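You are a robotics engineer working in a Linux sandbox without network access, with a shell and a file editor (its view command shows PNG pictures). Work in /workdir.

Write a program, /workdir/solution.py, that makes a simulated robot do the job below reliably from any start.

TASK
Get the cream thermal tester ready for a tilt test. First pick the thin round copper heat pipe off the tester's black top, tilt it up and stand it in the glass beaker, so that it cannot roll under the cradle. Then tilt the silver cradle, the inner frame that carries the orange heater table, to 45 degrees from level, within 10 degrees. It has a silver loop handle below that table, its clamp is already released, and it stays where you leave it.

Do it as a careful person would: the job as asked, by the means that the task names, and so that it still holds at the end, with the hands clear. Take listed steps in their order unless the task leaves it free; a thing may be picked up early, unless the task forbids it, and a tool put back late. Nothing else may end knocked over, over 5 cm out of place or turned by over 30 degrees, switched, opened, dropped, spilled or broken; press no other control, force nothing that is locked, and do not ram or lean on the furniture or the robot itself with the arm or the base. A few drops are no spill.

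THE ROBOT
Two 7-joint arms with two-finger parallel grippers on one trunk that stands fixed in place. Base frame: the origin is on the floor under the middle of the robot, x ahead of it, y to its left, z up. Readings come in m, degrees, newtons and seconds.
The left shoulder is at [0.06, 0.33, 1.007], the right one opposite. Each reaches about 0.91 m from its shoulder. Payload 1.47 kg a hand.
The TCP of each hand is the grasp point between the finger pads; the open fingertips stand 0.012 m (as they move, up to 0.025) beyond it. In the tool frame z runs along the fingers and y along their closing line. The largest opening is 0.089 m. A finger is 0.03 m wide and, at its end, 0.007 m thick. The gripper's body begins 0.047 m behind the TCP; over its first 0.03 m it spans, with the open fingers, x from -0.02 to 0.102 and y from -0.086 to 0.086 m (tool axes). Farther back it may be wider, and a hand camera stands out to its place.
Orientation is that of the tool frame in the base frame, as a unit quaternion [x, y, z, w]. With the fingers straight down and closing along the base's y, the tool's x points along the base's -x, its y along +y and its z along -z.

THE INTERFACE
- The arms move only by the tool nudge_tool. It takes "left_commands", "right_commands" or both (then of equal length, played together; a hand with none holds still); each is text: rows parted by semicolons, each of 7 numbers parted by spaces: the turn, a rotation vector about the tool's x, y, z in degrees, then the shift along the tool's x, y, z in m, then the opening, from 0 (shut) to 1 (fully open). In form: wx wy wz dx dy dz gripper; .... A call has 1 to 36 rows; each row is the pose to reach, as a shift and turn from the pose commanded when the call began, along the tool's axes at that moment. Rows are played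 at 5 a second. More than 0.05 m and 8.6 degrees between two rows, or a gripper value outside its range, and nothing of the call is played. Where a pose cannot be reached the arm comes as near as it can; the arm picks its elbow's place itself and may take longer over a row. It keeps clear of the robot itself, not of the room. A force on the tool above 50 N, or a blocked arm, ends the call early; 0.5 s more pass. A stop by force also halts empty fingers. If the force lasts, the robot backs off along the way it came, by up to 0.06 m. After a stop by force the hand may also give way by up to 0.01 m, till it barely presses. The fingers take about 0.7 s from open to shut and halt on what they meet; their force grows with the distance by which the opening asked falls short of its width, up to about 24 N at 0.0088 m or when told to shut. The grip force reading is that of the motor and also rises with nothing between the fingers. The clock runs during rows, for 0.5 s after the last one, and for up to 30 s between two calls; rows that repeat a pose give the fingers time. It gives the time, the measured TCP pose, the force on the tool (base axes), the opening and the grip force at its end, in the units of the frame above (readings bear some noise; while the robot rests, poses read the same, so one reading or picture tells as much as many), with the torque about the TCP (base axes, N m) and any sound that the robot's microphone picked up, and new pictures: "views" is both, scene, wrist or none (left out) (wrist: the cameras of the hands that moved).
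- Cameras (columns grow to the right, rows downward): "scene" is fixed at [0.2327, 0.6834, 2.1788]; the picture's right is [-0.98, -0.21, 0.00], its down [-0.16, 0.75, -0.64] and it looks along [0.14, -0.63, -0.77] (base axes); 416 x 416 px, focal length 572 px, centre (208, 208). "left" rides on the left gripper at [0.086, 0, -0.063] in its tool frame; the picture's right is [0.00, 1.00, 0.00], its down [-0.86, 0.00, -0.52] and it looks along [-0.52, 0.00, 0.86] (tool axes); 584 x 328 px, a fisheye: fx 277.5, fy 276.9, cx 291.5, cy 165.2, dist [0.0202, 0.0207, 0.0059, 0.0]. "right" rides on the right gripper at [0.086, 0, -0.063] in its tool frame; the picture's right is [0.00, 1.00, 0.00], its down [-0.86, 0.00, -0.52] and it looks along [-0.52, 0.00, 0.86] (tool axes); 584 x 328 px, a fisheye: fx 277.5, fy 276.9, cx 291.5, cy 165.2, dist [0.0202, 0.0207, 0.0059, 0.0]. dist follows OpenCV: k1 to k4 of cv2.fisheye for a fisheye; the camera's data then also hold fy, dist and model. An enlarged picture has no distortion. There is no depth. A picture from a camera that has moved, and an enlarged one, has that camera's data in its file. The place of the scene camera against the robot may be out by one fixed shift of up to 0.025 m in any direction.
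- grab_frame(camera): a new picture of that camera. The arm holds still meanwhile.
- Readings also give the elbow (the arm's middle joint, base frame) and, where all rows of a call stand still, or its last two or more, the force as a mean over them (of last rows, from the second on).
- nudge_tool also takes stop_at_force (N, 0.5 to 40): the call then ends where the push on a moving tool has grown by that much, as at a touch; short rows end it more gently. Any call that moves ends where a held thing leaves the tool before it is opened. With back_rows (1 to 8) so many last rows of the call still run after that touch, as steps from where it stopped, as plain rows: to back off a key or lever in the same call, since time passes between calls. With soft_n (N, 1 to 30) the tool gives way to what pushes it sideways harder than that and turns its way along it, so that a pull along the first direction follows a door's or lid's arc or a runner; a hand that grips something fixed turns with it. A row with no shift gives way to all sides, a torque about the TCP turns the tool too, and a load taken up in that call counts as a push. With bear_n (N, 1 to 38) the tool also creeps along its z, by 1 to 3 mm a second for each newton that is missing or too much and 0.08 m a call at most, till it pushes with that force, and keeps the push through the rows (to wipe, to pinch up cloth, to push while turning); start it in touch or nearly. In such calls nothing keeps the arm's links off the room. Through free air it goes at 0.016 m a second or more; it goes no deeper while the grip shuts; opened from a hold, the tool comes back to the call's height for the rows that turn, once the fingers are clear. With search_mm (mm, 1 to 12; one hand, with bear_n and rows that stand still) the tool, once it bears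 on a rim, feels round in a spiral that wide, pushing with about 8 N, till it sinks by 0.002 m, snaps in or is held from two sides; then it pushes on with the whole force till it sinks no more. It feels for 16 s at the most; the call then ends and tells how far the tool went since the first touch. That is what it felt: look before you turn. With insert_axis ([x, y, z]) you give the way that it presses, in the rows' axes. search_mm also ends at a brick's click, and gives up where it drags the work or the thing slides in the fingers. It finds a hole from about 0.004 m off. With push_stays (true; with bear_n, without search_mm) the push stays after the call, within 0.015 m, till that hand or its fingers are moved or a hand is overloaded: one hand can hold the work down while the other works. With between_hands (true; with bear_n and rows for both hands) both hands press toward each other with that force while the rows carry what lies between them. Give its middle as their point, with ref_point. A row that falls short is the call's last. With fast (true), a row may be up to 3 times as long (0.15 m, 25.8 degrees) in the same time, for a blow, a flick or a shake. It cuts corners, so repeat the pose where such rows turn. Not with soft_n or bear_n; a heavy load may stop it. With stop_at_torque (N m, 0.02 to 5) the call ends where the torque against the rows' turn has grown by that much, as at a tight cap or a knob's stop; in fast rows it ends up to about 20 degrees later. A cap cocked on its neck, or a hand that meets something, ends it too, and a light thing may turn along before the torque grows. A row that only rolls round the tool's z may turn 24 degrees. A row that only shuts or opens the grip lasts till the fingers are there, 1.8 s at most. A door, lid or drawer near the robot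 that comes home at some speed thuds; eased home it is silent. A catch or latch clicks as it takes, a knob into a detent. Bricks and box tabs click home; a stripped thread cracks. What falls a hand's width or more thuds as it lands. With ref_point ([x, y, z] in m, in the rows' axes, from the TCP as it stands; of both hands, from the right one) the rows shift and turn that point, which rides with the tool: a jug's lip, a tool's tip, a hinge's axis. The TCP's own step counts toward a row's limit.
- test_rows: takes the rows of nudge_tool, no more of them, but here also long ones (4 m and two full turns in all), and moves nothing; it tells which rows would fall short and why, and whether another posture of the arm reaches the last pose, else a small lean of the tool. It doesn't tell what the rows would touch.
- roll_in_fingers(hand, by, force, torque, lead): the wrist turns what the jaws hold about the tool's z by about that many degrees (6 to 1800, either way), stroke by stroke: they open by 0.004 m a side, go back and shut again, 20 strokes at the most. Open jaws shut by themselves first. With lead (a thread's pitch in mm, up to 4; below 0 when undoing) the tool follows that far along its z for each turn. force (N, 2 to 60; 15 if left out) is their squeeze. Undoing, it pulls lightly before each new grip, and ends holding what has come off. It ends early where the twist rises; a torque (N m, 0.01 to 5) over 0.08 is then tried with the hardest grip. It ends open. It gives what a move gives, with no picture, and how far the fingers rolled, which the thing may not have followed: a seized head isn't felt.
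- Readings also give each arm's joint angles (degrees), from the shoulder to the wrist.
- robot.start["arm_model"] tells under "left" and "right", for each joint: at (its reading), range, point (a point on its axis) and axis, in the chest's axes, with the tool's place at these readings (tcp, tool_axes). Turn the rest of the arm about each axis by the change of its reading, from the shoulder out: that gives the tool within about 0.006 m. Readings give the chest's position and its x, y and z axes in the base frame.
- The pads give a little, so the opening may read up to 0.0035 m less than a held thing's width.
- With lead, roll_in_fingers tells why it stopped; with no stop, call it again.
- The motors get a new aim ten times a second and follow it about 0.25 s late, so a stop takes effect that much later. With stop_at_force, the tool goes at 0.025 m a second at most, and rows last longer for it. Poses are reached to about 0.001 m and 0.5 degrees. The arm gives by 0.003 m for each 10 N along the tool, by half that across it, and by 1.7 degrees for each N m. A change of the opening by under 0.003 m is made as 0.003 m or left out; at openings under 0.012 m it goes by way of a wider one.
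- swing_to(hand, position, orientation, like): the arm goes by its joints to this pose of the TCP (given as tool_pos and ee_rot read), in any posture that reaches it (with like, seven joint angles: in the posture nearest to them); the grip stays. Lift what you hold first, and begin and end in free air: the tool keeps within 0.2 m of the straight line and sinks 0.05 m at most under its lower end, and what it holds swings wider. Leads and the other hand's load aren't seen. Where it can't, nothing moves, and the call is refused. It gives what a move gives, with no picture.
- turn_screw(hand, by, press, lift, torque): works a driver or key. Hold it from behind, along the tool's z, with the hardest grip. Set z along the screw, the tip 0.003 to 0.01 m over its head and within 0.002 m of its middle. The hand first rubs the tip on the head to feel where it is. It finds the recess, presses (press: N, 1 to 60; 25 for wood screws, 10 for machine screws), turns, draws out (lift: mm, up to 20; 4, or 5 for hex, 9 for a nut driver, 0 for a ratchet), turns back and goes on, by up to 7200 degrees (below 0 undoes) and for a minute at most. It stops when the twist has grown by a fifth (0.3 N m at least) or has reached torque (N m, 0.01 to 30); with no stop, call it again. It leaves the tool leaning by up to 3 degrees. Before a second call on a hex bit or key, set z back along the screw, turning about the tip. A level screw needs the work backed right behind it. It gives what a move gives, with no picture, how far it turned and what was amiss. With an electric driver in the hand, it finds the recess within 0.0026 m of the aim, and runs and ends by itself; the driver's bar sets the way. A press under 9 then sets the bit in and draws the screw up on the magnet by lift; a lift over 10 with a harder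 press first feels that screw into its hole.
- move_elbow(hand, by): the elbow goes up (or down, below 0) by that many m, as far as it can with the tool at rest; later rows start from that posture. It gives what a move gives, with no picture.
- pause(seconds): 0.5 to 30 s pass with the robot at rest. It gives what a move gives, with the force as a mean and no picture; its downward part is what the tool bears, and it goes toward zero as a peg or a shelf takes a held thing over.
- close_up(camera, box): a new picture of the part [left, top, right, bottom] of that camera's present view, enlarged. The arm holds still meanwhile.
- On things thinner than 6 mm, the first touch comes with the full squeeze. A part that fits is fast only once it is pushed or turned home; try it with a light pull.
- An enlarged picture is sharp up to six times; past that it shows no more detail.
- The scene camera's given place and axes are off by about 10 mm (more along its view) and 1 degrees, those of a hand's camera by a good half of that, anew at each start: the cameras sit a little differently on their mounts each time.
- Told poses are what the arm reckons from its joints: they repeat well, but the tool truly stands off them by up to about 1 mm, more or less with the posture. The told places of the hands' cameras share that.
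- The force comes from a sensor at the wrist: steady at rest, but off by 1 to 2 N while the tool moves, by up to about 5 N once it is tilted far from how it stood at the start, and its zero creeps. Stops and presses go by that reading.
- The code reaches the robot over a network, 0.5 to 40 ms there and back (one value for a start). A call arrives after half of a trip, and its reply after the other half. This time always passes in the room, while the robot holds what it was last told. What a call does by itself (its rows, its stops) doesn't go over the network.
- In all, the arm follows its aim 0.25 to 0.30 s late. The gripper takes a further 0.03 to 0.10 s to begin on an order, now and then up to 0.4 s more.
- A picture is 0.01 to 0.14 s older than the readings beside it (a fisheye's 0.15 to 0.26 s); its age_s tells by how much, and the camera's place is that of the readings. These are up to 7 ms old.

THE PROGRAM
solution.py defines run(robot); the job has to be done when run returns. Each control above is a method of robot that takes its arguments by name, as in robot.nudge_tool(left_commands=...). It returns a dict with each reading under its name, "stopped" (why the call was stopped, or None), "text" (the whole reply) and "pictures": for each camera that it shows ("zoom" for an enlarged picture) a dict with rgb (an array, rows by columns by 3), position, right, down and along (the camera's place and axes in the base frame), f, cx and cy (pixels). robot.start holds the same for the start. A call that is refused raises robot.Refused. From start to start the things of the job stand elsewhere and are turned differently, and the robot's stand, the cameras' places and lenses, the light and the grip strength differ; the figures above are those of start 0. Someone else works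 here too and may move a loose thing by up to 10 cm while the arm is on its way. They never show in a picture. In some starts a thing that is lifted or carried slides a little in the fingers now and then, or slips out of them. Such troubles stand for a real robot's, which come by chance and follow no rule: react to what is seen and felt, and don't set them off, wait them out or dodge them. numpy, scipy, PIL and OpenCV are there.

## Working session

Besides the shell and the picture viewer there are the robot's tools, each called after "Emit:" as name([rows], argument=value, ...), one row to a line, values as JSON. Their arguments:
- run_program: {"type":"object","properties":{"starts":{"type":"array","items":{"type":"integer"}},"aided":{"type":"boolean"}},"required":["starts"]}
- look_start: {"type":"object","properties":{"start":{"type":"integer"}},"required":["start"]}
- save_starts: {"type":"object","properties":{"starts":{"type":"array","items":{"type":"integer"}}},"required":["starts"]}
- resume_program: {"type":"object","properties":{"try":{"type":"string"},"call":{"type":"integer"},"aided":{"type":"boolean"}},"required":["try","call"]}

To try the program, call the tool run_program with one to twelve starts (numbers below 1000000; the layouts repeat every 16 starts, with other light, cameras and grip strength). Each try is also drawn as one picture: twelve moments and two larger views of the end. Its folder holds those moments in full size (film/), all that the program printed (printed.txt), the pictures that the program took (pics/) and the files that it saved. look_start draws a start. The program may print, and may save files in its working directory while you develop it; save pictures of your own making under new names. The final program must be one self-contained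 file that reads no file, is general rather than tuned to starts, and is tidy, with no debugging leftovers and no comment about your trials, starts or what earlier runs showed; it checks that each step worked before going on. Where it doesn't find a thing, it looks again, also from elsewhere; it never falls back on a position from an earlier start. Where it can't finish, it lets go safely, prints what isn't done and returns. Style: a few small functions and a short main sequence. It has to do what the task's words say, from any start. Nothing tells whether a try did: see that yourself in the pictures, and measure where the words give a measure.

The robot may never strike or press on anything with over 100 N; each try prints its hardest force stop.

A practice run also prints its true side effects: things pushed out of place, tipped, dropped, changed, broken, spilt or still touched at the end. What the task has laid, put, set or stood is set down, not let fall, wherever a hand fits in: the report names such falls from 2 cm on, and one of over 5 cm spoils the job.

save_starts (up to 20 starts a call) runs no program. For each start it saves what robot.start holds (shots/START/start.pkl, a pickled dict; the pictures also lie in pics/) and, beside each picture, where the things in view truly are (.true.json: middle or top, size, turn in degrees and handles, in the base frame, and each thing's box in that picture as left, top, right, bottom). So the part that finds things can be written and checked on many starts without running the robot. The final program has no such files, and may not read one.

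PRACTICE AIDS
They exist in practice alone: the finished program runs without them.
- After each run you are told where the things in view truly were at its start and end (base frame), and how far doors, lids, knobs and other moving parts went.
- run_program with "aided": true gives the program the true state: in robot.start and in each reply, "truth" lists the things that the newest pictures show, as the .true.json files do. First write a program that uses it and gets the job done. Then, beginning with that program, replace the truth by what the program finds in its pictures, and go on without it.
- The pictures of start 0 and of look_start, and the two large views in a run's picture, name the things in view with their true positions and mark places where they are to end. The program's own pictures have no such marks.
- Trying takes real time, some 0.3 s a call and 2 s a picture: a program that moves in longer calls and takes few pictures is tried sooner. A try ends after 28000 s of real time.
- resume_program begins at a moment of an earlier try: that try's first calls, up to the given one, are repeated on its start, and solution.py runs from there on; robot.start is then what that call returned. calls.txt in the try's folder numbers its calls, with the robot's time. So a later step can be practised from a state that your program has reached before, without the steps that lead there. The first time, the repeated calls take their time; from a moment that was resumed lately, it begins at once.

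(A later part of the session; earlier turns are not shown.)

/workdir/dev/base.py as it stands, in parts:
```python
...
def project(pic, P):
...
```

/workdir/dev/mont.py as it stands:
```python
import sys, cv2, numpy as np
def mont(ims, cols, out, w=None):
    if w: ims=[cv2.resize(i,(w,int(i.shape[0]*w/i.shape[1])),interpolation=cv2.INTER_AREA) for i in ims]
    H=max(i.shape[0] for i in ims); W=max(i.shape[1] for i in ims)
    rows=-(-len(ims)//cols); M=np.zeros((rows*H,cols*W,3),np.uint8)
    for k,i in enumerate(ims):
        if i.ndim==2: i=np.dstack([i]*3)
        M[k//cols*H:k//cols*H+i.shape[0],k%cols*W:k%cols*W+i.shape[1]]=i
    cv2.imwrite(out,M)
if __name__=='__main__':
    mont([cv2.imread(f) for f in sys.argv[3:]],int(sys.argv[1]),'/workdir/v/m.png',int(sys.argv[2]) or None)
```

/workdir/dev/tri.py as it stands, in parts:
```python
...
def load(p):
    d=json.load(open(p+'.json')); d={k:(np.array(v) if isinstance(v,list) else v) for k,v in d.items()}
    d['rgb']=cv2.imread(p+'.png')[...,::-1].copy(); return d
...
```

Emit:
run_program(starts=[0], aided=true)

```text
start 0: the program ran to its end; ended at 78 s after 57 calls; force stops 0; side effects: none; picture: runs/008_start0/film.png
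truly, at the start (base frame, m): round heat pipe middle [0.547, -0.115, 0.915], turned -129.0 degrees; glass beaker middle [0.502, -0.405, 0.959], turned -62.0 degrees; tester tilting cradle middle [0.617, 0.221, 1.227], turned to -0.0 degrees (shut 0.0, open 90.0); tester tilt clamp middle [0.633, 0.402, 1.335], turned to 90.0 degrees (shut 0.0, open 90.0); tester cold plate ram middle [0.618, 0.211, 1.346], slid to 0.0 (shut 0.0, open 0.093); thermal tester start button middle [0.46, 0.35, 0.913], slid to -0.0 (shut 0.0, open 0.004); thermal tester emergency stop middle [0.46, -0.195, 0.934], slid to 0.0 (shut 0.0, open 0.008); thermal tester stop button middle [0.46, 0.23, 0.913], slid to -0.0 (shut 0.0, open 0.004); lid middle [0.665, -0.255, 1.016], turned -145.0 degrees; alcohol spray bottle trigger middle [0.727, -0.217, 1.115], turned to -0.0 degrees (shut 0.0, open 20.0); grease tub middle [0.665, -0.255, 0.966], turned -145.0 degrees
truly, at the end (base frame, m): round heat pipe middle [0.498, -0.421, 0.986], turned -107.0 degrees; glass beaker middle [0.502, -0.406, 0.959], turned -62.0 degrees; tester tilting cradle middle [0.582, 0.221, 1.246], turned to 43.8 degrees (shut 0.0, open 90.0); tester cold plate ram middle [0.664, 0.211, 1.33], slid to 0.0003 (shut 0.0, open 0.093); tester tilt clamp middle [0.633, 0.402, 1.335], turned to 90.0 degrees (shut 0.0, open 90.0); thermal tester stop button middle [0.46, 0.23, 0.913], slid to -0.0 (shut 0.0, open 0.004)
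truly, parts that move: tester tilting cradle turns from 0 (shut) to 90 (open) degrees: -0 at the start, -0 to 43.8 on the way, 43.8 at the end; tester tilt clamp turns from 0 (shut) to 90 (open) degrees: 90 at the start, 90 to 90 on the way, 90 at the end; tester cold plate ram slides from 0 (shut) to 93 (open) mm: 0 at the start, 0 to 0.3 on the way, 0.3 at the end; thermal tester start button slides from 0 (shut) to 4 (open) mm: -0 at the start, -0 to -0 on the way, -0 at the end; thermal tester emergency stop slides from 0 (shut) to 8 (open) mm: 0 at the start, 0 to 0 on the way, 0 at the end; thermal tester stop button slides from 0 (shut) to 4 (open) mm: -0 at the start, -0 to -0 on the way, -0 at the end; alcohol spray bottle trigger turns from 0 (shut) to 20 (open) degrees: -0 at the start, -0 to -0 on the way, -0 at the end
  stop pick nudge_tool stopped in row 14 (right hand): the force on the tool changed by as much as was asked; the commanded pose now lies on the row's line, as far along as 
touch dz -0.0027000000000000357 [-0.3, 0.0, 0.3] z [ 0.  0. -1.] y [-0.7771  0.6293  0.    ] 0.0353
closed pipe in tool [-0.0502 -0.0003  0.0243] tilt 2 open 0.0076 23.5 F [-0.2, -0.1, 0.0] [0.04, -0.04, 0.01] 27.9
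lifted pipe in tool [-0.0502  0.0003  0.0243] tilt 2 open 0.0076 24.3 F [0.1, -0.3, -0.4] [0.03, 0.02, 0.01] 30.7
above pipe in tool [-0.0494  0.0002  0.0238] tilt 73 open 0.0076 23.7 F [0.2, 0.1, -0.5] [-0.03, 0.02, -0.02] 34.1
  stop insert nudge_tool stopped in row 12 (right hand): the force on the tool changed by as much as was asked; the commanded pose now lies on the row's line, as far along as 
in pipe in tool [-0.0504 -0.0004  0.0242] tilt 73 open 0.0076 23.9 F [0.2, 0.1, 0.2] [-0.05, 0.01, -0.01] 42.2
bottom -0.0017820185259268615
{'name': 'round heat pipe', 'centre': [0.498, -0.421, 0.986], 'size': [0.16, 0.008, 0.008], 'yaw': -107.0, 'tilt': 59, 'foot_top_z': [0.916, 1.057]} {'name': 'glass beaker', 'centre': [0.502, -0.406, 0.959], 'size': [0.075, 0.071, 0.095], 'yaw': -62.0, 'tilt': 0, 'foot_top_z': [0.912, 1.007]}
handle left 0.0084 [1.2, -1.2, 1.9]
15 0.0084 [14.9, -2.9, -7.3] [-0.08, 0.07, 0.08] 12.1
30 0.0084 [16.3, -3.8, -13.1] [-0.12, 0.01, 0.22] 28.4
45 0.0084 [10.4, -2.5, -18.1] [-0.04, 0.13, 0.2] 43.8
```

```bash
cd /workdir; ls dev runs; grep stop runs/008_start0/printed.txt | cut -c1-400; cd dev; python3 - <<'EOF'
import pickle
from mont import mont
log=pickle.load(open('../runs/008_start0/log.pkl','rb'))
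print([(l['tag'],l['cam'],l['zoom']) for l in log])
mont([l['pic']['rgb'][...,::-1] for l in log if l['cam']!='scene' and not l['zoom']],3,'../v/m.png',480)
EOF
```

```text
dev:
__pycache__
aid1.py
base.py
ex1.py
ex2.py
ex3.py
ex4.py
mont.py
off.py
p1_geom.py
p2_motion.py
p4_task.py
t1.py
t2.py
tri.py

runs:
002_start1
003_start0
004_start15
005_start0
006_start3
007_start3
008_start0
  stop pick nudge_tool stopped in row 14 (right hand): the force on the tool changed by as much as was asked; the commanded pose now lies on the row's line, as far along as 
  stop insert nudge_tool stopped in row 12 (right hand): the force on the tool changed by as much as was asked; the commanded pose now lies on the row's line, as far along as 
[('survey', 'right', False), ('survey', 'right', False), ('beaker', 'right', False), ('beaker', 'right', True), ('pick', 'right', False), ('pick', 'right', False), ('lift', 'right', False), ('carry', 'right', False), ('carry', 'scene', False), ('carry', 'scene', True), ('insert', 'right', False), ('placed', 'right', False), ('check', 'right', False), ('handle', 'left', False), ('handle', 'left', False), ('tilted', 'left', False)]
```

View /workdir/v/m.png

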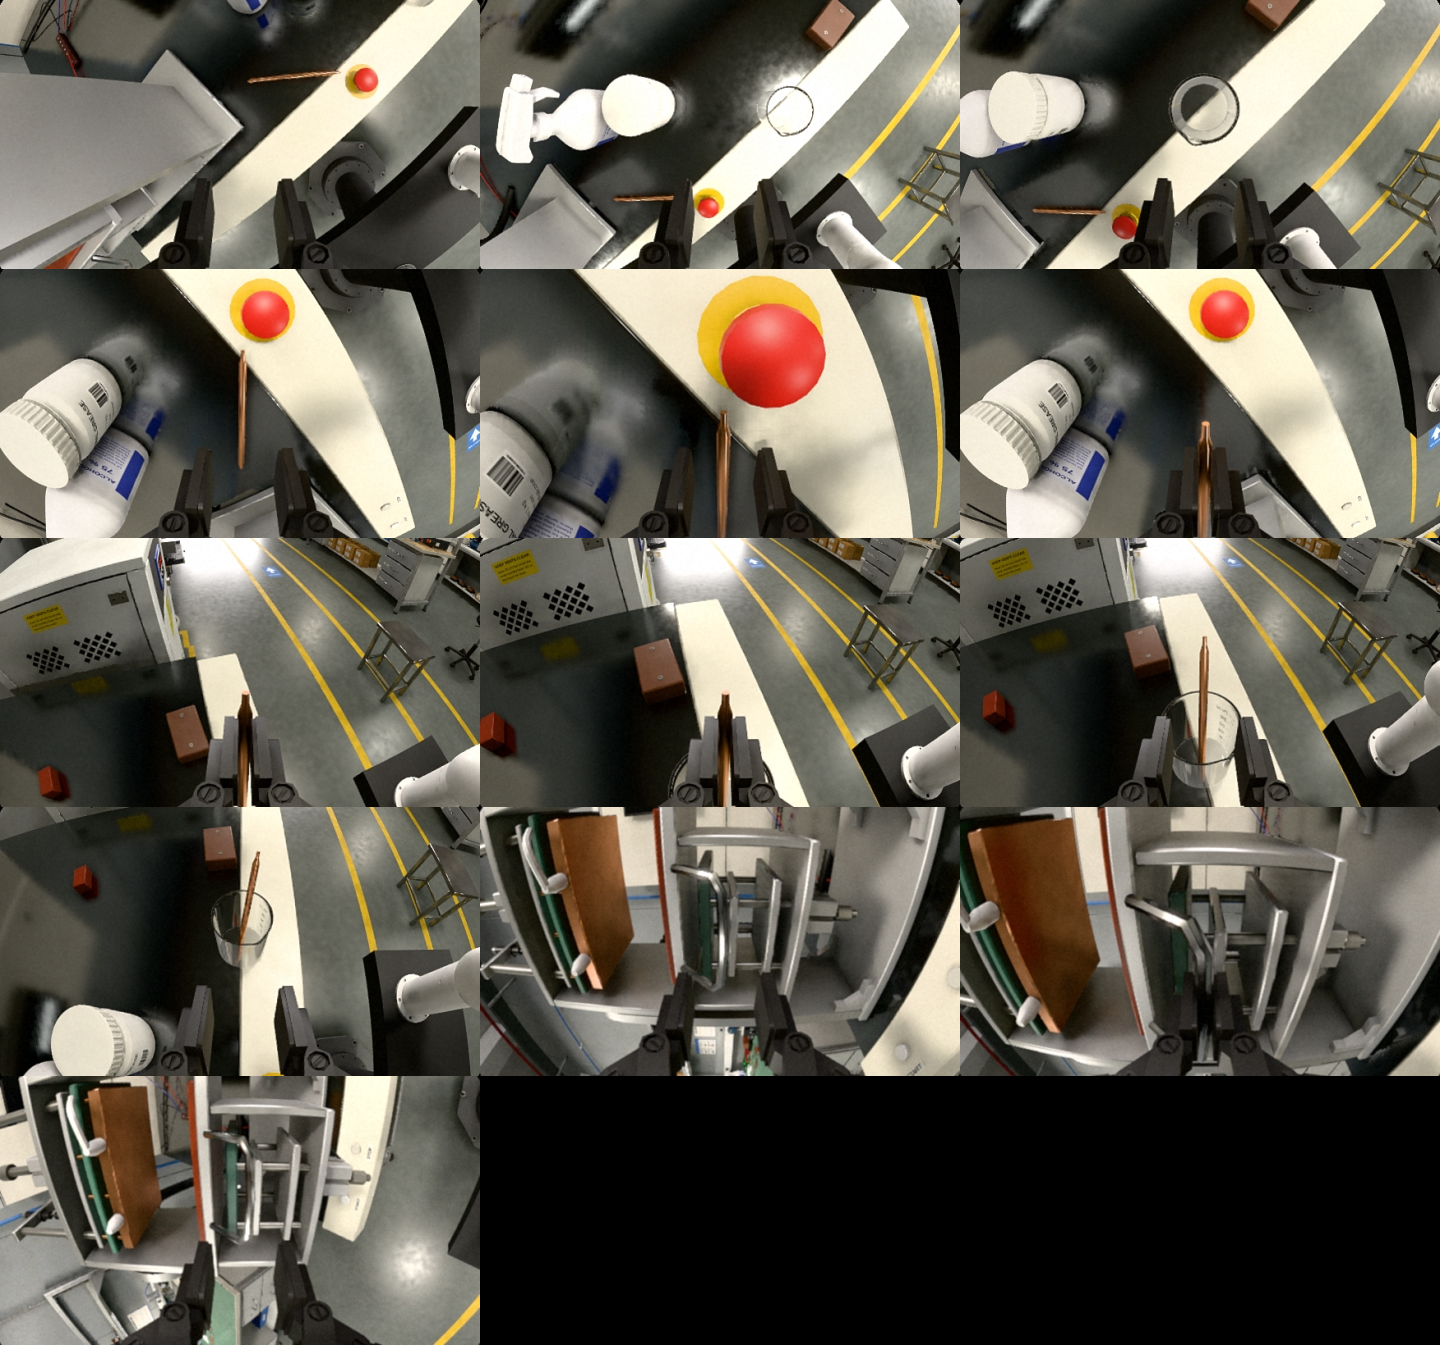

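```bash
cd /workdir/dev; cat > quiet.py <<'EOF'
_out = open('trace.txt', 'w')
import builtins
def print(*a): builtins.print(*a, file=_out, flush=True)
EOF
cat p1_geom.py p2_motion.py p4_task.py quiet.py aid1.py > ../solution.py
```

```text
(no output)
```

Emit:
run_program(starts=[17,18,19,20,21,22,23,24], aided=true)

```text
start 17: the program ran to its end; ended at 70 s after 56 calls; force stops 0; side effects: beaker tipped; round pipe on the floor; beaker was pushed out of place; picture: runs/009_start17/film.png
truly, at the start (base frame, m): round heat pipe middle [0.627, -0.288, 0.914], turned -98.0 degrees; glass beaker middle [0.494, -0.329, 0.959], turned -103.0 degrees; tester tilting cradle middle [0.667, 0.171, 1.227], turned to -0.0 degrees (shut 0.0, open 90.0); thermal tester emergency stop middle [0.51, -0.245, 0.934], slid to 0.0 (shut 0.0, open 0.008); thermal tester start button middle [0.51, 0.3, 0.913], slid to -0.0 (shut 0.0, open 0.004); thermal tester stop button middle [0.51, 0.18, 0.913], slid to -0.0 (shut 0.0, open 0.004); tester cold plate ram middle [0.668, 0.161, 1.346], slid to 0.0 (shut 0.0, open 0.093); lid middle [0.715, -0.305, 1.016], turned -145.0 degrees
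truly, at the end (base frame, m): round heat pipe middle [0.445, -0.265, 0.004], turned 65.0 degrees; glass beaker middle [-0.491, -0.556, 0.035], turned 39.0 degrees; tester tilting cradle middle [0.667, 0.171, 1.227], turned to -0.0 degrees (shut 0.0, open 90.0); thermal tester emergency stop middle [0.51, -0.245, 0.934], slid to 0.0 (shut 0.0, open 0.008); lid middle [0.715, -0.305, 1.016], turned -145.0 degrees; grease tub middle [0.715, -0.305, 0.966], turned -145.0 degrees; alcohol spray bottle middle [0.765, -0.235, 1.035], turned 110.0 degrees; alcohol spray bottle trigger middle [0.777, -0.267, 1.115], turned to -0.0 degrees (shut 0.0, open 20.0); insulating block middle [0.595, -0.65, 0.925], turned -82.0 degrees
truly, parts that move: tester tilting cradle turns from 0 (shut) to 90 (open) degrees: -0 at the start, -0 to -0 on the way, -0 at the end; thermal tester emergency stop slides from 0 (shut) to 8 (open) mm: 0 at the start, 0 to 0 on the way, 0 at the end; thermal tester start button slides from 0 (shut) to 4 (open) mm: -0 at the start, -0 to -0 on the way, -0 at the end; thermal tester stop button slides from 0 (shut) to 4 (open) mm: -0 at the start, -0 to -0 on the way, -0 at the end; tester cold plate ram slides from 0 (shut) to 93 (open) mm: 0 at the start, 0 to 0 on the way, 0 at the end; alcohol spray bottle trigger turns from 0 (shut) to 20 (open) degrees: -0 at the start, -0 to -0 on the way, -0 at the end

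start 18: the program ran to its end; ended at 40 s after 33 calls; force stops 0; side effects: none; picture: runs/009_start18/film.png
truly, at the start (base frame, m): round heat pipe middle [0.46, -0.63, 0.914], turned 142.0 degrees; glass beaker middle [0.381, -0.502, 0.957], turned 178.0 degrees; tester tilting cradle middle [0.592, -0.351, 1.227], turned to -0.0 degrees (shut 0.0, open 90.0); tester cold plate ram middle [0.586, -0.358, 1.346], slid to 0.0 (shut 0.0, open 0.093)
truly, at the end (base frame, m): round heat pipe middle [0.489, -0.691, 0.914], turned 142.0 degrees; glass beaker middle [0.381, -0.502, 0.957], turned 178.0 degrees; tester tilting cradle middle [0.592, -0.351, 1.227], turned to -0.0 degrees (shut 0.0, open 90.0); alcohol spray bottle middle [0.375, -0.707, 1.035], turned 65.0 degrees; alcohol spray bottle trigger middle [0.361, -0.738, 1.115], turned to -0.0 degrees (shut 0.0, open 20.0); lid middle [0.29, -0.721, 1.016], turned 170.0 degrees; grease tub middle [0.29, -0.721, 0.966], turned 170.0 degrees; tester cold plate ram middle [0.586, -0.358, 1.346], slid to 0.0 (shut 0.0, open 0.093)
truly, parts that move: tester tilting cradle turns from 0 (shut) to 90 (open) degrees: -0 at the start, -0 to -0 on the way, -0 at the end; tester cold plate ram slides from 0 (shut) to 93 (open) mm: 0 at the start, 0 to 0 on the way, 0 at the end; alcohol spray bottle trigger turns from 0 (shut) to 20 (open) degrees: -0 at the start, -0 to -0 on the way, -0 at the end; thermal tester emergency stop slides from 0 (shut) to 8 (open) mm: 0 at the start, 0 to 0 on the way, 0 at the end; thermal tester stop button slides from 0 (shut) to 4 (open) mm: -0 at the start, -0 to -0 on the way, -0 at the end

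start 19: the program ran to its end; ended at 93 s after 68 calls; force stops 0; side effects: none; picture: runs/009_start19/film.png
truly, at the start (base frame, m): round heat pipe middle [0.52, -0.072, 0.915], turned -125.0 degrees; glass beaker middle [0.569, -0.406, 0.957], turned 17.0 degrees; tester tilting cradle middle [0.617, 0.221, 1.227], turned to -0.0 degrees (shut 0.0, open 90.0); tester cold plate ram middle [0.618, 0.211, 1.346], slid to 0.0 (shut 0.0, open 0.093); thermal tester start button middle [0.46, 0.35, 0.913], slid to -0.0 (shut 0.0, open 0.004); thermal tester emergency stop middle [0.46, -0.195, 0.934], slid to 0.0 (shut 0.0, open 0.008); thermal tester stop button middle [0.46, 0.23, 0.913], slid to -0.0 (shut 0.0, open 0.004); lid middle [0.665, -0.255, 1.016], turned -145.0 degrees; alcohol spray bottle trigger middle [0.727, -0.217, 1.115], turned to -0.0 degrees (shut 0.0, open 20.0); grease tub middle [0.665, -0.255, 0.966], turned -145.0 degrees
truly, at the end (base frame, m): round heat pipe middle [0.577, -0.437, 0.984], turned -72.0 degrees; glass beaker middle [0.571, -0.424, 0.957], turned 19.0 degrees; tester tilting cradle middle [0.582, 0.221, 1.245], turned to 43.6 degrees (shut 0.0, open 90.0); tester cold plate ram middle [0.664, 0.211, 1.331], slid to 0.0003 (shut 0.0, open 0.093); thermal tester stop button middle [0.46, 0.23, 0.913], slid to -0.0 (shut 0.0, open 0.004)
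truly, parts that move: tester tilting cradle turns from 0 (shut) to 90 (open) degrees: -0 at the start, -0 to 43.6 on the way, 43.6 at the end; tester cold plate ram slides from 0 (shut) to 93 (open) mm: 0 at the start, 0 to 0.3 on the way, 0.3 at the end; thermal tester start button slides from 0 (shut) to 4 (open) mm: -0 at the start, -0 to -0 on the way, -0 at the end; thermal tester emergency stop slides from 0 (shut) to 8 (open) mm: 0 at the start, 0 to 0 on the way, 0 at the end; thermal tester stop button slides from 0 (shut) to 4 (open) mm: -0 at the start, -0 to -0 on the way, -0 at the end; alcohol spray bottle trigger turns from 0 (shut) to 20 (open) degrees: -0 at the start, -0 to -0 on the way, -0 at the end

start 20: the program ran to its end; ended at 84 s after 58 calls; force stops 0; side effects: none; picture: runs/009_start20/film.png
truly, at the start (base frame, m): round heat pipe middle [0.473, 0.031, 0.916], turned -48.0 degrees; glass beaker middle [0.557, -0.436, 0.957], turned -118.0 degrees; tester tilting cradle middle [0.617, 0.171, 1.227], turned to -0.0 degrees (shut 0.0, open 90.0); thermal tester emergency stop middle [0.46, -0.245, 0.934], slid to 0.0 (shut 0.0, open 0.008); thermal tester start button middle [0.46, 0.3, 0.913], slid to -0.0 (shut 0.0, open 0.004); tester cold plate ram middle [0.618, 0.161, 1.346], slid to 0.0 (shut 0.0, open 0.093); thermal tester stop button middle [0.46, 0.18, 0.913], slid to -0.0 (shut 0.0, open 0.004); lid middle [0.665, -0.305, 1.016], turned -145.0 degrees; alcohol spray bottle trigger middle [0.727, -0.267, 1.115], turned to -0.0 degrees (shut 0.0, open 20.0); grease tub middle [0.665, -0.305, 0.966], turned -145.0 degrees
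truly, at the end (base frame, m): round heat pipe middle [0.561, -0.43, 0.984], turned -107.0 degrees; glass beaker middle [0.555, -0.443, 0.957], turned -118.0 degrees; tester tilting cradle middle [0.581, 0.171, 1.247], turned to 45.5 degrees (shut 0.0, open 90.0); tester cold plate ram middle [0.666, 0.161, 1.329], slid to 0.0003 (shut 0.0, open 0.093); tester tilt clamp middle [0.633, 0.352, 1.335], turned to 90.0 degrees (shut 0.0, open 90.0); thermal tester stop button middle [0.46, 0.18, 0.913], slid to -0.0 (shut 0.0, open 0.004)
truly, parts that move: tester tilting cradle turns from 0 (shut) to 90 (open) degrees: -0 at the start, -0 to 45.5 on the way, 45.5 at the end; thermal tester emergency stop slides from 0 (shut) to 8 (open) mm: 0 at the start, 0 to 0 on the way, 0 at the end; thermal tester start button slides from 0 (shut) to 4 (open) mm: -0 at the start, -0 to -0 on the way, -0 at the end; tester cold plate ram slides from 0 (shut) to 93 (open) mm: 0 at the start, 0 to 0.3 on the way, 0.3 at the end; thermal tester stop button slides from 0 (shut) to 4 (open) mm: -0 at the start, -0 to -0 on the way, -0 at the end; alcohol spray bottle trigger turns from 0 (shut) to 20 (open) degrees: -0 at the start, -0 to -0 on the way, -0 at the end; tester tilt clamp turns from 0 (shut) to 90 (open) degrees: 90 at the start, 90 to 90 on the way, 90 at the end

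start 21: the program ran to its end; ended at 97 s after 63 calls; force stops 0; side effects: none; picture: runs/009_start21/film.png
truly, at the start (base frame, m): round heat pipe middle [0.513, -0.331, 0.916], turned -7.0 degrees; glass beaker middle [0.467, -0.108, 0.959], turned -123.0 degrees; tester tilting cradle middle [0.617, 0.171, 1.227], turned to -0.0 degrees (shut 0.0, open 90.0); thermal tester emergency stop middle [0.46, -0.245, 0.934], slid to 0.0 (shut 0.0, open 0.008); thermal tester start button middle [0.46, 0.3, 0.913], slid to -0.0 (shut 0.0, open 0.004); tester cold plate ram middle [0.618, 0.161, 1.346], slid to 0.0 (shut 0.0, open 0.093); thermal tester stop button middle [0.46, 0.18, 0.913], slid to -0.0 (shut 0.0, open 0.004); lid middle [0.665, -0.305, 1.016], turned -145.0 degrees; alcohol spray bottle trigger middle [0.727, -0.267, 1.115], turned to -0.0 degrees (shut 0.0, open 20.0); grease tub middle [0.665, -0.305, 0.966], turned -145.0 degrees
truly, at the end (base frame, m): round heat pipe middle [0.473, -0.123, 0.986], turned 117.0 degrees; glass beaker middle [0.468, -0.108, 0.959], turned -123.0 degrees; tester tilting cradle middle [0.581, 0.171, 1.247], turned to 45.3 degrees (shut 0.0, open 90.0); tester cold plate ram middle [0.666, 0.161, 1.329], slid to 0.0003 (shut 0.0, open 0.093); tester tilt clamp middle [0.633, 0.352, 1.335], turned to 90.0 degrees (shut 0.0, open 90.0); thermal tester stop button middle [0.46, 0.18, 0.913], slid to -0.0 (shut 0.0, open 0.004)
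truly, parts that move: tester tilting cradle turns from 0 (shut) to 90 (open) degrees: -0 at the start, -0 to 45.3 on the way, 45.3 at the end; thermal tester emergency stop slides from 0 (shut) to 8 (open) mm: 0 at the start, 0 to 0 on the way, 0 at the end; thermal tester start button slides from 0 (shut) to 4 (open) mm: -0 at the start, -0 to -0 on the way, -0 at the end; tester cold plate ram slides from 0 (shut) to 93 (open) mm: 0 at the start, 0 to 0.3 on the way, 0.3 at the end; thermal tester stop button slides from 0 (shut) to 4 (open) mm: -0 at the start, -0 to -0 on the way, -0 at the end; alcohol spray bottle trigger turns from 0 (shut) to 20 (open) degrees: -0 at the start, -0 to -0 on the way, -0 at the end; tester tilt clamp turns from 0 (shut) to 90 (open) degrees: 90 at the start, 90 to 90 on the way, 90 at the end

start 22: the program ran to its end; ended at 104 s after 77 calls; force stops 0; side effects: none; picture: runs/009_start22/film.png
truly, at the start (base frame, m): round heat pipe middle [0.592, -0.166, 0.915], turned -45.0 degrees; glass beaker middle [0.656, -0.529, 0.957], turned -147.0 degrees; tester tilting cradle middle [0.667, 0.171, 1.227], turned to -0.0 degrees (shut 0.0, open 90.0); thermal tester emergency stop middle [0.51, -0.245, 0.934], slid to 0.0 (shut 0.0, open 0.008); thermal tester start button middle [0.51, 0.3, 0.913], slid to -0.0 (shut 0.0, open 0.004); thermal tester stop button middle [0.51, 0.18, 0.913], slid to -0.0 (shut 0.0, open 0.004); tester cold plate ram middle [0.668, 0.161, 1.346], slid to 0.0 (shut 0.0, open 0.093); lid middle [0.715, -0.305, 1.016], turned -145.0 degrees
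truly, at the end (base frame, m): round heat pipe middle [0.737, -0.523, 0.914], turned -110.0 degrees; glass beaker middle [0.656, -0.528, 0.957], turned -147.0 degrees; tester tilting cradle middle [0.632, 0.171, 1.246], turned to 43.9 degrees (shut 0.0, open 90.0); tester cold plate ram middle [0.714, 0.161, 1.33], slid to 0.0003 (shut 0.0, open 0.093); thermal tester stop button middle [0.51, 0.18, 0.913], slid to -0.0 (shut 0.0, open 0.004)
truly, parts that move: tester tilting cradle turns from 0 (shut) to 90 (open) degrees: -0 at the start, -0 to 43.9 on the way, 43.9 at the end; thermal tester emergency stop slides from 0 (shut) to 8 (open) mm: 0 at the start, 0 to 0 on the way, 0 at the end; thermal tester start button slides from 0 (shut) to 4 (open) mm: -0 at the start, -0 to -0 on the way, -0 at the end; thermal tester stop button slides from 0 (shut) to 4 (open) mm: -0 at the start, -0 to -0 on the way, -0 at the end; tester cold plate ram slides from 0 (shut) to 93 (open) mm: 0 at the start, 0 to 0.3 on the way, 0.3 at the end; alcohol spray bottle trigger turns from 0 (shut) to 20 (open) degrees: -0 at the start, -0 to -0 on the way, -0 at the end

start 23: the program ran to its end; ended at 104 s after 71 calls; force stops 0; side effects: none; picture: runs/009_start23/film.png
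truly, at the start (base frame, m): round heat pipe middle [0.453, -0.027, 0.916], turned 72.0 degrees; glass beaker middle [0.466, -0.37, 0.959], turned -147.0 degrees; tester tilting cradle middle [0.617, 0.121, 1.227], turned to -0.0 degrees (shut 0.0, open 90.0); thermal tester emergency stop middle [0.46, -0.295, 0.934], slid to 0.0 (shut 0.0, open 0.008); thermal tester start button middle [0.46, 0.25, 0.913], slid to -0.0 (shut 0.0, open 0.004); tester cold plate ram middle [0.618, 0.111, 1.346], slid to 0.0 (shut 0.0, open 0.093); lid middle [0.665, -0.355, 1.016], turned -145.0 degrees; thermal tester stop button middle [0.46, 0.13, 0.913], slid to -0.0 (shut 0.0, open 0.004); alcohol spray bottle trigger middle [0.727, -0.317, 1.115], turned to -0.0 degrees (shut 0.0, open 20.0); grease tub middle [0.665, -0.355, 0.966], turned -145.0 degrees
truly, at the end (base frame, m): round heat pipe middle [0.479, -0.359, 0.986], turned -156.0 degrees; glass beaker middle [0.467, -0.37, 0.959], turned -147.0 degrees; tester tilting cradle middle [0.582, 0.121, 1.245], turned to 43.5 degrees (shut 0.0, open 90.0); tester cold plate ram middle [0.664, 0.111, 1.331], slid to 0.0003 (shut 0.0, open 0.093); tester tilt clamp middle [0.633, 0.302, 1.335], turned to 90.0 degrees (shut 0.0, open 90.0); thermal tester stop button middle [0.46, 0.13, 0.913], slid to -0.0 (shut 0.0, open 0.004)
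truly, parts that move: tester tilting cradle turns from 0 (shut) to 90 (open) degrees: -0 at the start, -0 to 43.5 on the way, 43.5 at the end; thermal tester emergency stop slides from 0 (shut) to 8 (open) mm: 0 at the start, 0 to 0 on the way, 0 at the end; thermal tester start button slides from 0 (shut) to 4 (open) mm: -0 at the start, -0 to -0 on the way, -0 at the end; tester cold plate ram slides from 0 (shut) to 93 (open) mm: 0 at the start, 0 to 0.3 on the way, 0.3 at the end; thermal tester stop button slides from 0 (shut) to 4 (open) mm: -0 at the start, -0 to -0 on the way, -0 at the end; alcohol spray bottle trigger turns from 0 (shut) to 20 (open) degrees: -0 at the start, -0 to -0 on the way, -0 at the end; tester tilt clamp turns from 0 (shut) to 90 (open) degrees: 90 at the start, 90 to 90 on the way, 90 at the end

start 24: the program ran to its end; ended at 93 s after 68 calls; force stops 0; side effects: none; picture: runs/009_start24/film.png
truly, at the start (base frame, m): round heat pipe middle [0.373, -0.564, 0.914], turned -36.0 degrees; glass beaker middle [0.093, -0.643, 0.959], turned -3.0 degrees; tester tilting cradle middle [0.522, -0.351, 1.227], turned to -0.0 degrees (shut 0.0, open 90.0); tester cold plate ram middle [0.516, -0.358, 1.346], slid to 0.0 (shut 0.0, open 0.093)
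truly, at the end (base frame, m): round heat pipe middle [0.374, -0.563, 0.914], turned -37.0 degrees; glass beaker middle [0.093, -0.643, 0.959], turned -3.0 degrees; tester tilting cradle middle [0.497, -0.326, 1.246], turned to 44.5 degrees (shut 0.0, open 90.0); tester cold plate ram middle [0.549, -0.391, 1.33], slid to 0.0003 (shut 0.0, open 0.093); tester tilt clamp middle [0.661, -0.233, 1.335], turned to 90.0 degrees (shut 0.0, open 90.0); thermal tester stop button middle [0.417, -0.233, 0.913], slid to -0.0 (shut 0.0, open 0.004)
truly, parts that move: tester tilting cradle turns from 0 (shut) to 90 (open) degrees: -0 at the start, -0 to 44.5 on the way, 44.5 at the end; tester cold plate ram slides from 0 (shut) to 93 (open) mm: 0 at the start, 0 to 0.3 on the way, 0.3 at the end; alcohol spray bottle trigger turns from 0 (shut) to 20 (open) degrees: -0 at the start, -0 to -0 on the way, -0 at the end; thermal tester emergency stop slides from 0 (shut) to 8 (open) mm: 0 at the start, 0 to 0 on the way, 0 at the end; thermal tester stop button slides from 0 (shut) to 4 (open) mm: -0 at the start, -0 to -0 on the way, -0 at the end; thermal tester start button slides from 0 (shut) to 4 (open) mm: -0 at the start, -0 to -0 on the way, -0 at the end; tester tilt clamp turns from 0 (shut) to 90 (open) degrees: 90 at the start, 90 to 90 on the way, 90 at the end
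```

```bash
cd /workdir/runs; for s in 17 18 19 20 22 24; do echo "== $s"; grep -v "^{\|^15 \|^30 \|^45 \|^handle" 009_start$s/trace.txt | sed 's/the force on the tool changed by as much.*//; s/stopped in row/row/; s/pipe in tool//; s/ (right hand)//' | cut -c1-190; done; grep -h "MOVED\|REFUSED" 009_start2[13]/trace.txt | cut -c1-170; head -c 1500 009_start19/printed.txt
```

```text
== 17
  stop pick nudge_tool row 11: 
touch dz 0.00018901452859654277 [-0.6, 0.0, 0.9] z [ 0.1116 -0.191  -0.9752] y [ 0.9806 -0.1378  0.1392] 0.0355
closed  [-0.0481 -0.0006  0.038 ] tilt 11 open 0.0056 24.6 F [0.3, -0.3, 0.6] [0.02, 0.02, 0.03] 28.0
  stop lift nudge_tool row 4: the held thing left the tool; the commanded pose is now the measured one
lifted  [-0.0452  0.0041  0.0702] tilt 90 open 0.0 21.1 F [-0.3, 0.0, -0.1] [0.01, 0.01, 0.03] 29.1
  stop pick nudge_tool row 15: 
touch dz -0.002841695531890509 [0.6, 0.4, 0.0] z [ 0.0476  0.3387 -0.9397] y [-0.9903  0.1392  0.    ] 0.036
closed  [-0.0557 -0.0003  0.0498] tilt 90 open 0.0077 26.0 F [-0.3, 0.0, 0.1] [-0.01, -0.07, -0.04] 45.8
lifted  [-0.0529  0.      0.0577] tilt 91 open 0.0077 26.0 F [0.0, 0.1, -0.5] [-0.04, -0.02, -0.03] 48.5
  MOVED carry swing_to glass beaker [0.494, -0.329, 0.959] -> [0.431, -0.323, 0.947] -103.0 -106.0 tcp [0.4619, -0.3618, 1.1895] 52.0
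  MOVED carry grab_frame glass beaker [0.431, -0.323, 0.947] -> [0.424, -0.323, 0.94] -106.0 -104.0 tcp [0.4619, -0.3618, 1.1895] 52.0
above  [-0.0532 -0.0002  0.0578] tilt 89 open 0.0077 25.9 F [0.1, 0.8, -0.4] [-0.09, 0.02, 0.03] 52.0
  MOVED carry grab_frame glass beaker [0.424, -0.323, 0.94] -> [0.412, -0.323, 0.923] -104.0 -102.0 tcp [0.4619, -0.3618, 1.1895] 52.0
  MOVED carry close_up glass beaker [0.412, -0.323, 0.923] -> [0.4, -0.323, 0.896] -102.0 -99.0 tcp [0.4619, -0.3618, 1.1895] 52.0
  MOVED carry swing_to glass beaker [0.4, -0.323, 0.896] -> [-0.467, -0.572, 0.034] -99.0 -30.0 tcp [0.4223, -0.4226, 1.1522] 54.3
   heard thud, thud, thud
  MOVED carry swing_to glass beaker [-0.467, -0.572, 0.034] -> [-0.446, -0.585, 0.035] -30.0 -30.0 tcp [0.4119, -0.4173, 1.1156] 55.6
  MOVED carry swing_to glass beaker [-0.446, -0.585, 0.035] -> [-0.491, -0.556, 0.035] -30.0 39.0 tcp [0.4118, -0.3662, 1.1267] 56.8
above  [-0.053  -0.0005  0.0584] tilt 89 open 0.0077 26.0 F [-0.5, 1.1, -0.4] [-0.12, 0.06, 0.09] 56.8
in  [-0.0529 -0.      0.0588] tilt 90 open 0.0077 25.5 F [-0.6, 0.9, -0.2] [-0.09, 0.06, 0.1] 66.8
bottom 0.014885573146101231
   heard thud, thud
FAILED the right arm finds no clear way
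== 18
  stop pick nudge_tool row 12: 
touch dz 8.901452859644277e-05 [-0.7, 0.4, 1.1] z [-0.2212 -0.0011 -0.9752] y [-0.6097 -0.7803  0.1392] 0.0353
closed  [-0.0483  0.0012  0.0396] tilt 0 open 0.0 17.9 F [-0.3, -0.4, 1.7] [0.02, -0.06, -0.01] 32.5
  stop lift nudge_tool row 3: the held thing left the tool; the commanded pose is now the measured one
lifted  [-0.0444 -0.0014  0.0579] tilt 0 open 0.0 18.4 F [-0.3, -0.2, -0.1] [0.04, -0.03, -0.01] 33.4
  MOVED pick nudge_tool round heat pipe [0.46, -0.631, 0.914] -> [0.489, -0.691, 0.914] 142.0 142.0 tcp [0.5051, -0.6623, 0.951] 38.5
FAILED the right arm finds no clear way
== 19
  MOVED pick nudge_tool round heat pipe [0.52, -0.072, 0.915] -> [0.58, -0.148, 0.914] -125.0 -119.0 tcp [0.4918, -0.113, 0.9489] 24.4
  stop pick nudge_tool row 15: 
touch dz -0.0031000000000001027 [-0.1, -0.2, 0.9] z [ 0.  0. -1.] y [-0.8746  0.4848  0.    ] 0.0357
closed  [-0.0503  0.0004  0.0235] tilt 0 open 0.0077 28.0 F [0.0, -0.5, 0.2] [0.07, 0.02, 0.0] 36.0
lifted  [-0.0507  0.0009  0.0241] tilt 1 open 0.0077 28.5 F [0.3, -0.2, 0.0] [0.03, 0.05, 0.0] 38.8
  MOVED carry swing_to glass beaker [0.569, -0.406, 0.957] -> [0.571, -0.423, 0.957] 17.0 19.0 tcp [0.5806, -0.4483, 1.1677] 43.2
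above  [-0.0507  0.0005  0.0243] tilt 72 open 0.0077 27.5 F [0.0, -0.3, -0.2] [0.0, 0.01, -0.03] 43.2
above  [-0.0503  0.0004  0.024 ] tilt 72 open 0.0077 28.1 F [0.2, -0.6, 0.2] [0.08, 0.05, -0.05] 44.9
  stop insert nudge_tool row 12: 
in  [-0.0512  0.0002  0.0239] tilt 72 open 0.0077 28.5 F [0.2, -0.2, 1.0] [0.09, 0.05, -0.05] 53.1
bottom -0.002150537785312136
== 20
  stop pick nudge_tool row 16: 
touch dz -0.003141695531890476 [0.0, -0.7, 0.6] z [ 0.2289 -0.2542 -0.9397] y [0.7431 0.6691 0.    ] 0.0356
closed  [-0.0471 -0.0005  0.0462] tilt 0 open 0.0076 27.8 F [0.2, -0.2, -0.2] [0.04, 0.02, 0.0] 27.3
lifted  [-0.0465 -0.0005  0.0459] tilt 0 open 0.0076 27.5 F [0.3, -0.3, -0.6] [0.04, 0.04, 0.0] 30.8
above  [-0.0475 -0.0004  0.0469] tilt 72 open 0.0076 27.7 F [-0.3, -0.5, -1.2] [0.15, -0.06, -0.05] 37.8
  MOVED insert nudge_tool glass beaker [0.557, -0.436, 0.957] -> [0.555, -0.443, 0.957] -118.0 -118.0 tcp [0.5577, -0.4341, 1.0506] 47.3
  stop insert nudge_tool row 15: 
in  [-0.0492  0.0007  0.0371] tilt 64 open 0.0076 27.7 F [-0.2, -0.4, -1.0] [0.12, -0.05, -0.03] 47.3
bottom 0.004543567086541293
== 22
  stop pick nudge_tool row 14: 
touch dz -0.0025000000000000577 [0.0, -0.7, 1.0] z [ 0.  0. -1.] y [0.7071 0.7071 0.    ] 0.0351
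closed  [-0.0498 -0.0001  0.0245] tilt 1 open 0.0076 28.0 F [0.1, 0.0, -0.1] [-0.02, 0.0, 0.01] 26.9
lifted  [-0.0138  0.0003  0.1191] tilt 3 open 0.002 2.6 F [0.1, -0.4, -0.2] [0.05, 0.02, 0.0] 29.6
  MOVED lift nudge_tool round heat pipe [0.567, -0.141, 0.937] -> [0.563, -0.136, 0.916] -46.0 -46.0 tcp [0.5568, -0.1316, 1.0561] 31.3
  stop pick nudge_tool row 15: 
touch dz -0.0035000000000000586 [-0.3, 0.0, 0.2] z [ 0.  0. -1.] y [0.7193 0.6947 0.    ] 0.036
closed  [-0.0498  0.0001  0.0234] tilt 2 open 0.0076 27.5 F [-0.2, -0.3, -0.3] [0.04, -0.02, 0.0] 40.8
lifted  [-0.0493  0.0002  0.024 ] tilt 2 open 0.0076 28.0 F [0.0, -0.1, -0.5] [0.03, 0.0, 0.01] 43.6
  stop carry swing_to stopped: the held thing left the tool; the commanded pose is now the measured one
   heard thud
  stop carry swing_to stopped: the held thing left the tool; the commanded pose is now the measured one
above  [-0.2333  0.0344  0.105 ] tilt 90 open 0.0 22.6 F [0.4, 0.5, -0.5] [0.0, -0.03, -0.02] 51.5
  stop pick nudge_tool row 13: 
touch dz -0.00022750592476405984 [0.5, -0.1, 0.7] z [ 0.1308 -0.0476 -0.9903] y [ 0.9305 -0.3387  0.1392] 0.036
closed  [-0.0601  0.0016  0.0279] tilt 89 open 0.0 22.7 F [0.0, -0.5, 2.4] [0.04, -0.02, 0.01] 64.8
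lifted  [-0.0592  0.0017  0.1396] tilt 90 open 0.0 22.8 F [-0.2, 0.0, -0.2] [0.01, -0.01, 0.01] 67.5
== 24
  stop pick nudge_tool row 13: 
touch dz -0.0007109854714034691 [-0.1, 0.5, 0.9] z [ 0.221   0.0088 -0.9752] y [0.5821 0.8011 0.1392] 0.0357
closed  [-0.0492  0.0013  0.0384] tilt 0 open 0.0 22.4 F [-0.3, -0.2, 2.6] [0.04, 0.0, 0.01] 33.4
lifted  [-0.0508  0.0005  0.1524] tilt 0 open 0.0 22.8 F [-0.2, -0.1, -0.1] [0.03, -0.03, 0.0] 35.9
  stop pick nudge_tool row 12: 
touch dz -0.0007109854714034691 [-0.3, 0.2, 0.6] z [ 0.2212  0.005  -0.9752] y [0.596  0.7909 0.1392] 0.036
closed  [-0.0479  0.0009  0.0383] tilt 0 open 0.0 22.0 F [0.1, -0.4, 2.5] [0.05, 0.0, 0.01] 45.9
  stop lift nudge_tool row 3: the held thing left the tool; the commanded pose is now the measured one
lifted  [-0.0452 -0.0014  0.0642] tilt 0 open 0.0 22.4 F [-0.2, 0.1, 0.3] [-0.02, -0.02, -0.01] 46.9
  stop pick nudge_tool row 13: 
touch dz -0.0007109854714034691 [-0.2, 0.5, 0.6] z [ 0.2212  0.005  -0.9752] y [0.596  0.7909 0.1392] 0.036
closed  [-0.0488  0.0001  0.0384] tilt 0 open 0.0 21.8 F [-0.2, -0.1, 2.5] [0.0, -0.02, 0.0] 57.6
  stop lift nudge_tool row 3: the held thing left the tool; the commanded pose is now the measured one
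lifted  [-0.0462 -0.003   0.0595] tilt 0 open 0.0 23.0 F [0.1, 0.2, 0.0] [-0.01, 0.01, -0.01] 58.5
  MOVED pick nudge_tool round heat pipe [0.453, -0.027, 0.916] -> [0.477, -0.085, 0.916] 72.0 71.0 tcp [0.4368, -0.0751, 0.9497] 25.2
  MOVED pick nudge_tool round heat pipe [0.477, -0.085, 0.916] -> [0.488, -0.113, 0.916] 71.0 71.0 tcp [0.4373, -0.0741, 1.0572] 26.9
```

```bash
cd /workdir/dev; cat > data.py <<'EOF'
import glob,pickle,json,sys,re
import numpy as np
from mont import mont
def logs(pat='0*'):
    for f in sorted(glob.glob(f'/workdir/runs/{pat}/log.pkl')):
        L=pickle.load(open(f,'rb'))
        if L and 'tag' in L[0]: yield f.split('/')[3],L
def ttester(T):
    c=T['tester tilting cradle']; ax=np.array(c['axis']); ax=ax/np.linalg.norm(ax); M=np.eye(4)
    M[:3,0]=np.cross(ax,[0,0,1]); M[:3,1]=ax; M[:3,3]=[c['pivot'][0],c['pivot'][1],0.911]; return M
def tpipe(T):
    p=T['round heat pipe']; a=np.radians(p['yaw']); return np.array(p['centre'])+np.outer([-0.08,0.08],[np.cos(a),np.sin(a),0])
def tbeaker(T): return np.array(T['glass beaker']['centre'])+[0,0,0.0475]
def start(s):
    T={}
    for c in ['scene','left','right']:
        for t in json.load(open(f'/workdir/shots/{s}/pics/000_{c}.true.json'))['things']: T.setdefault(t['name'],t)
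    return pickle.load(open(f'/workdir/shots/{s}/start.pkl','rb')),T
EOF
python3 - <<'EOF'
from data import *; from base import *
ims=[]
for n,L in logs():
    if n[-2:] not in('t0','18','19','20','21','22','24'): continue
    for l in L[:4]+[x for x in L if x['tag']=='check']+[L[0]]*2:
        if len(ims)%5==0 and l is not L[0] or (len(ims) and l is L[0] and ims[-1][0]==n and len(ims)%5==0): break
        b=tbeaker(l['truth']); g=np.stack(np.meshgrid(np.arange(-100,100),np.arange(-100,100)),-1)*0.0007
        P=np.dstack([g,0*g[...,0]])+b; u=project(l['pic'],P).astype(np.float32)
        ims.append((n,cv2.remap(l['pic']['rgb'][...,::-1],u[...,0],u[...,1],cv2.INTER_LINEAR)))
mont([i for n,i in ims],5,'../v/m.png')
EOF
```

```text
(no output)
```

View /workdir/v/m.png

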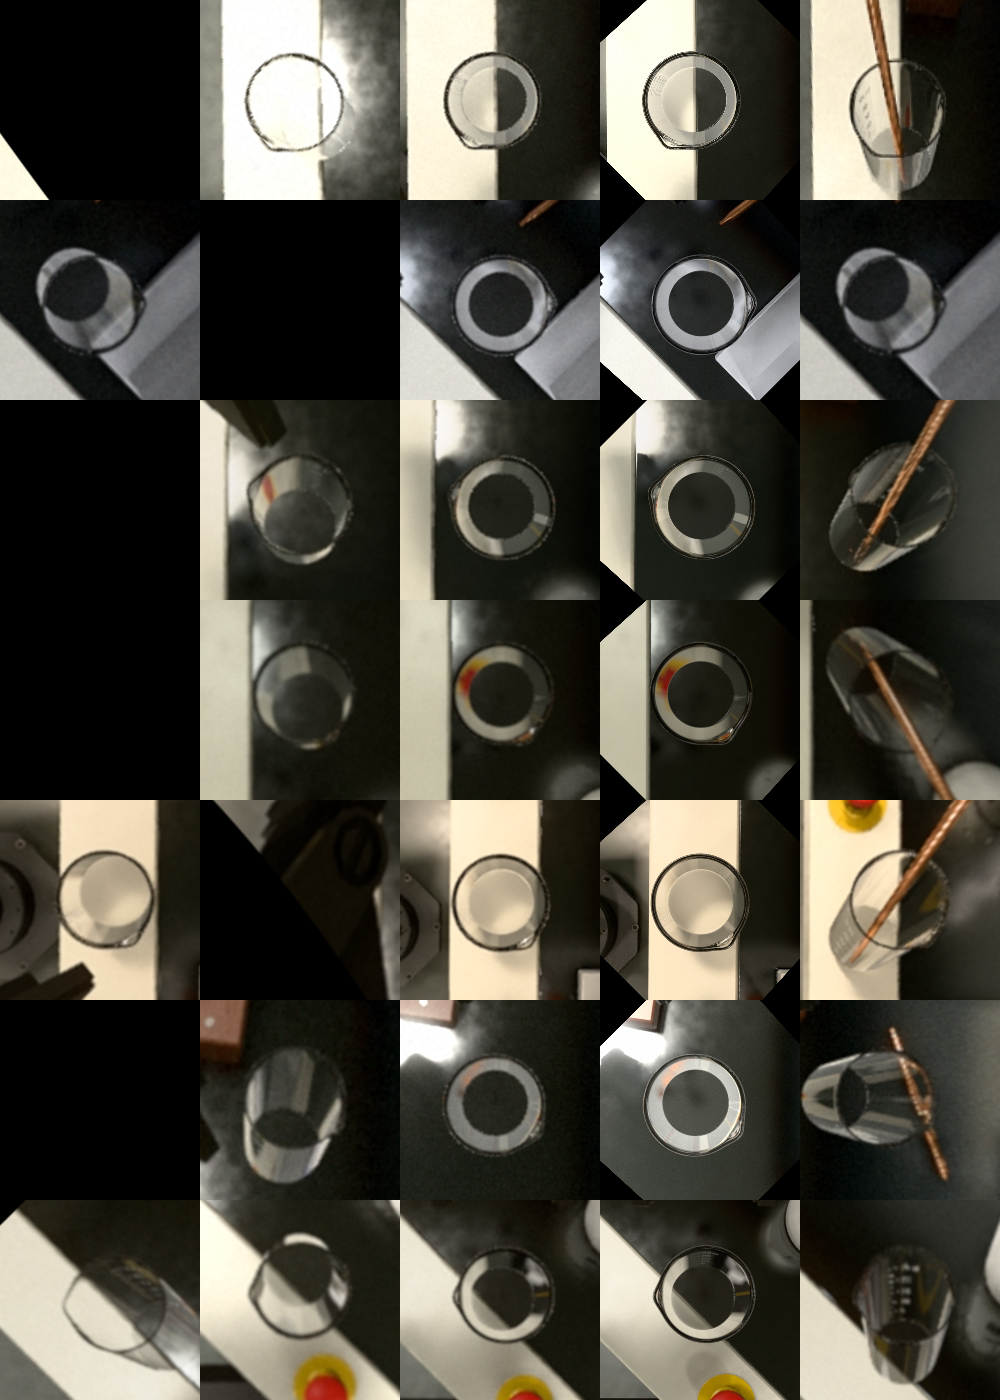

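```bash
cd /workdir/dev; python3 - <<'EOF'
from data import *; from base import *
ims=[]
for n,L in logs():
    z=[l for l in L if l['cam']=='scene' and l['zoom']]
    if z: ims.append(z[0]['pic']['rgb'][...,::-1])
a=[cv2.resize(i,(260,260),interpolation=cv2.INTER_AREA) for i in ims]
for n,L in logs():
    z=[l for l in L if l['tag']=='insert']
    if z and n[-2:]!='17': a.append(z[0]['pic']['rgb'][168:,162:422,::-1])
mont(a,5,'../v/m.png')
EOF
```

```text
(no output)
```

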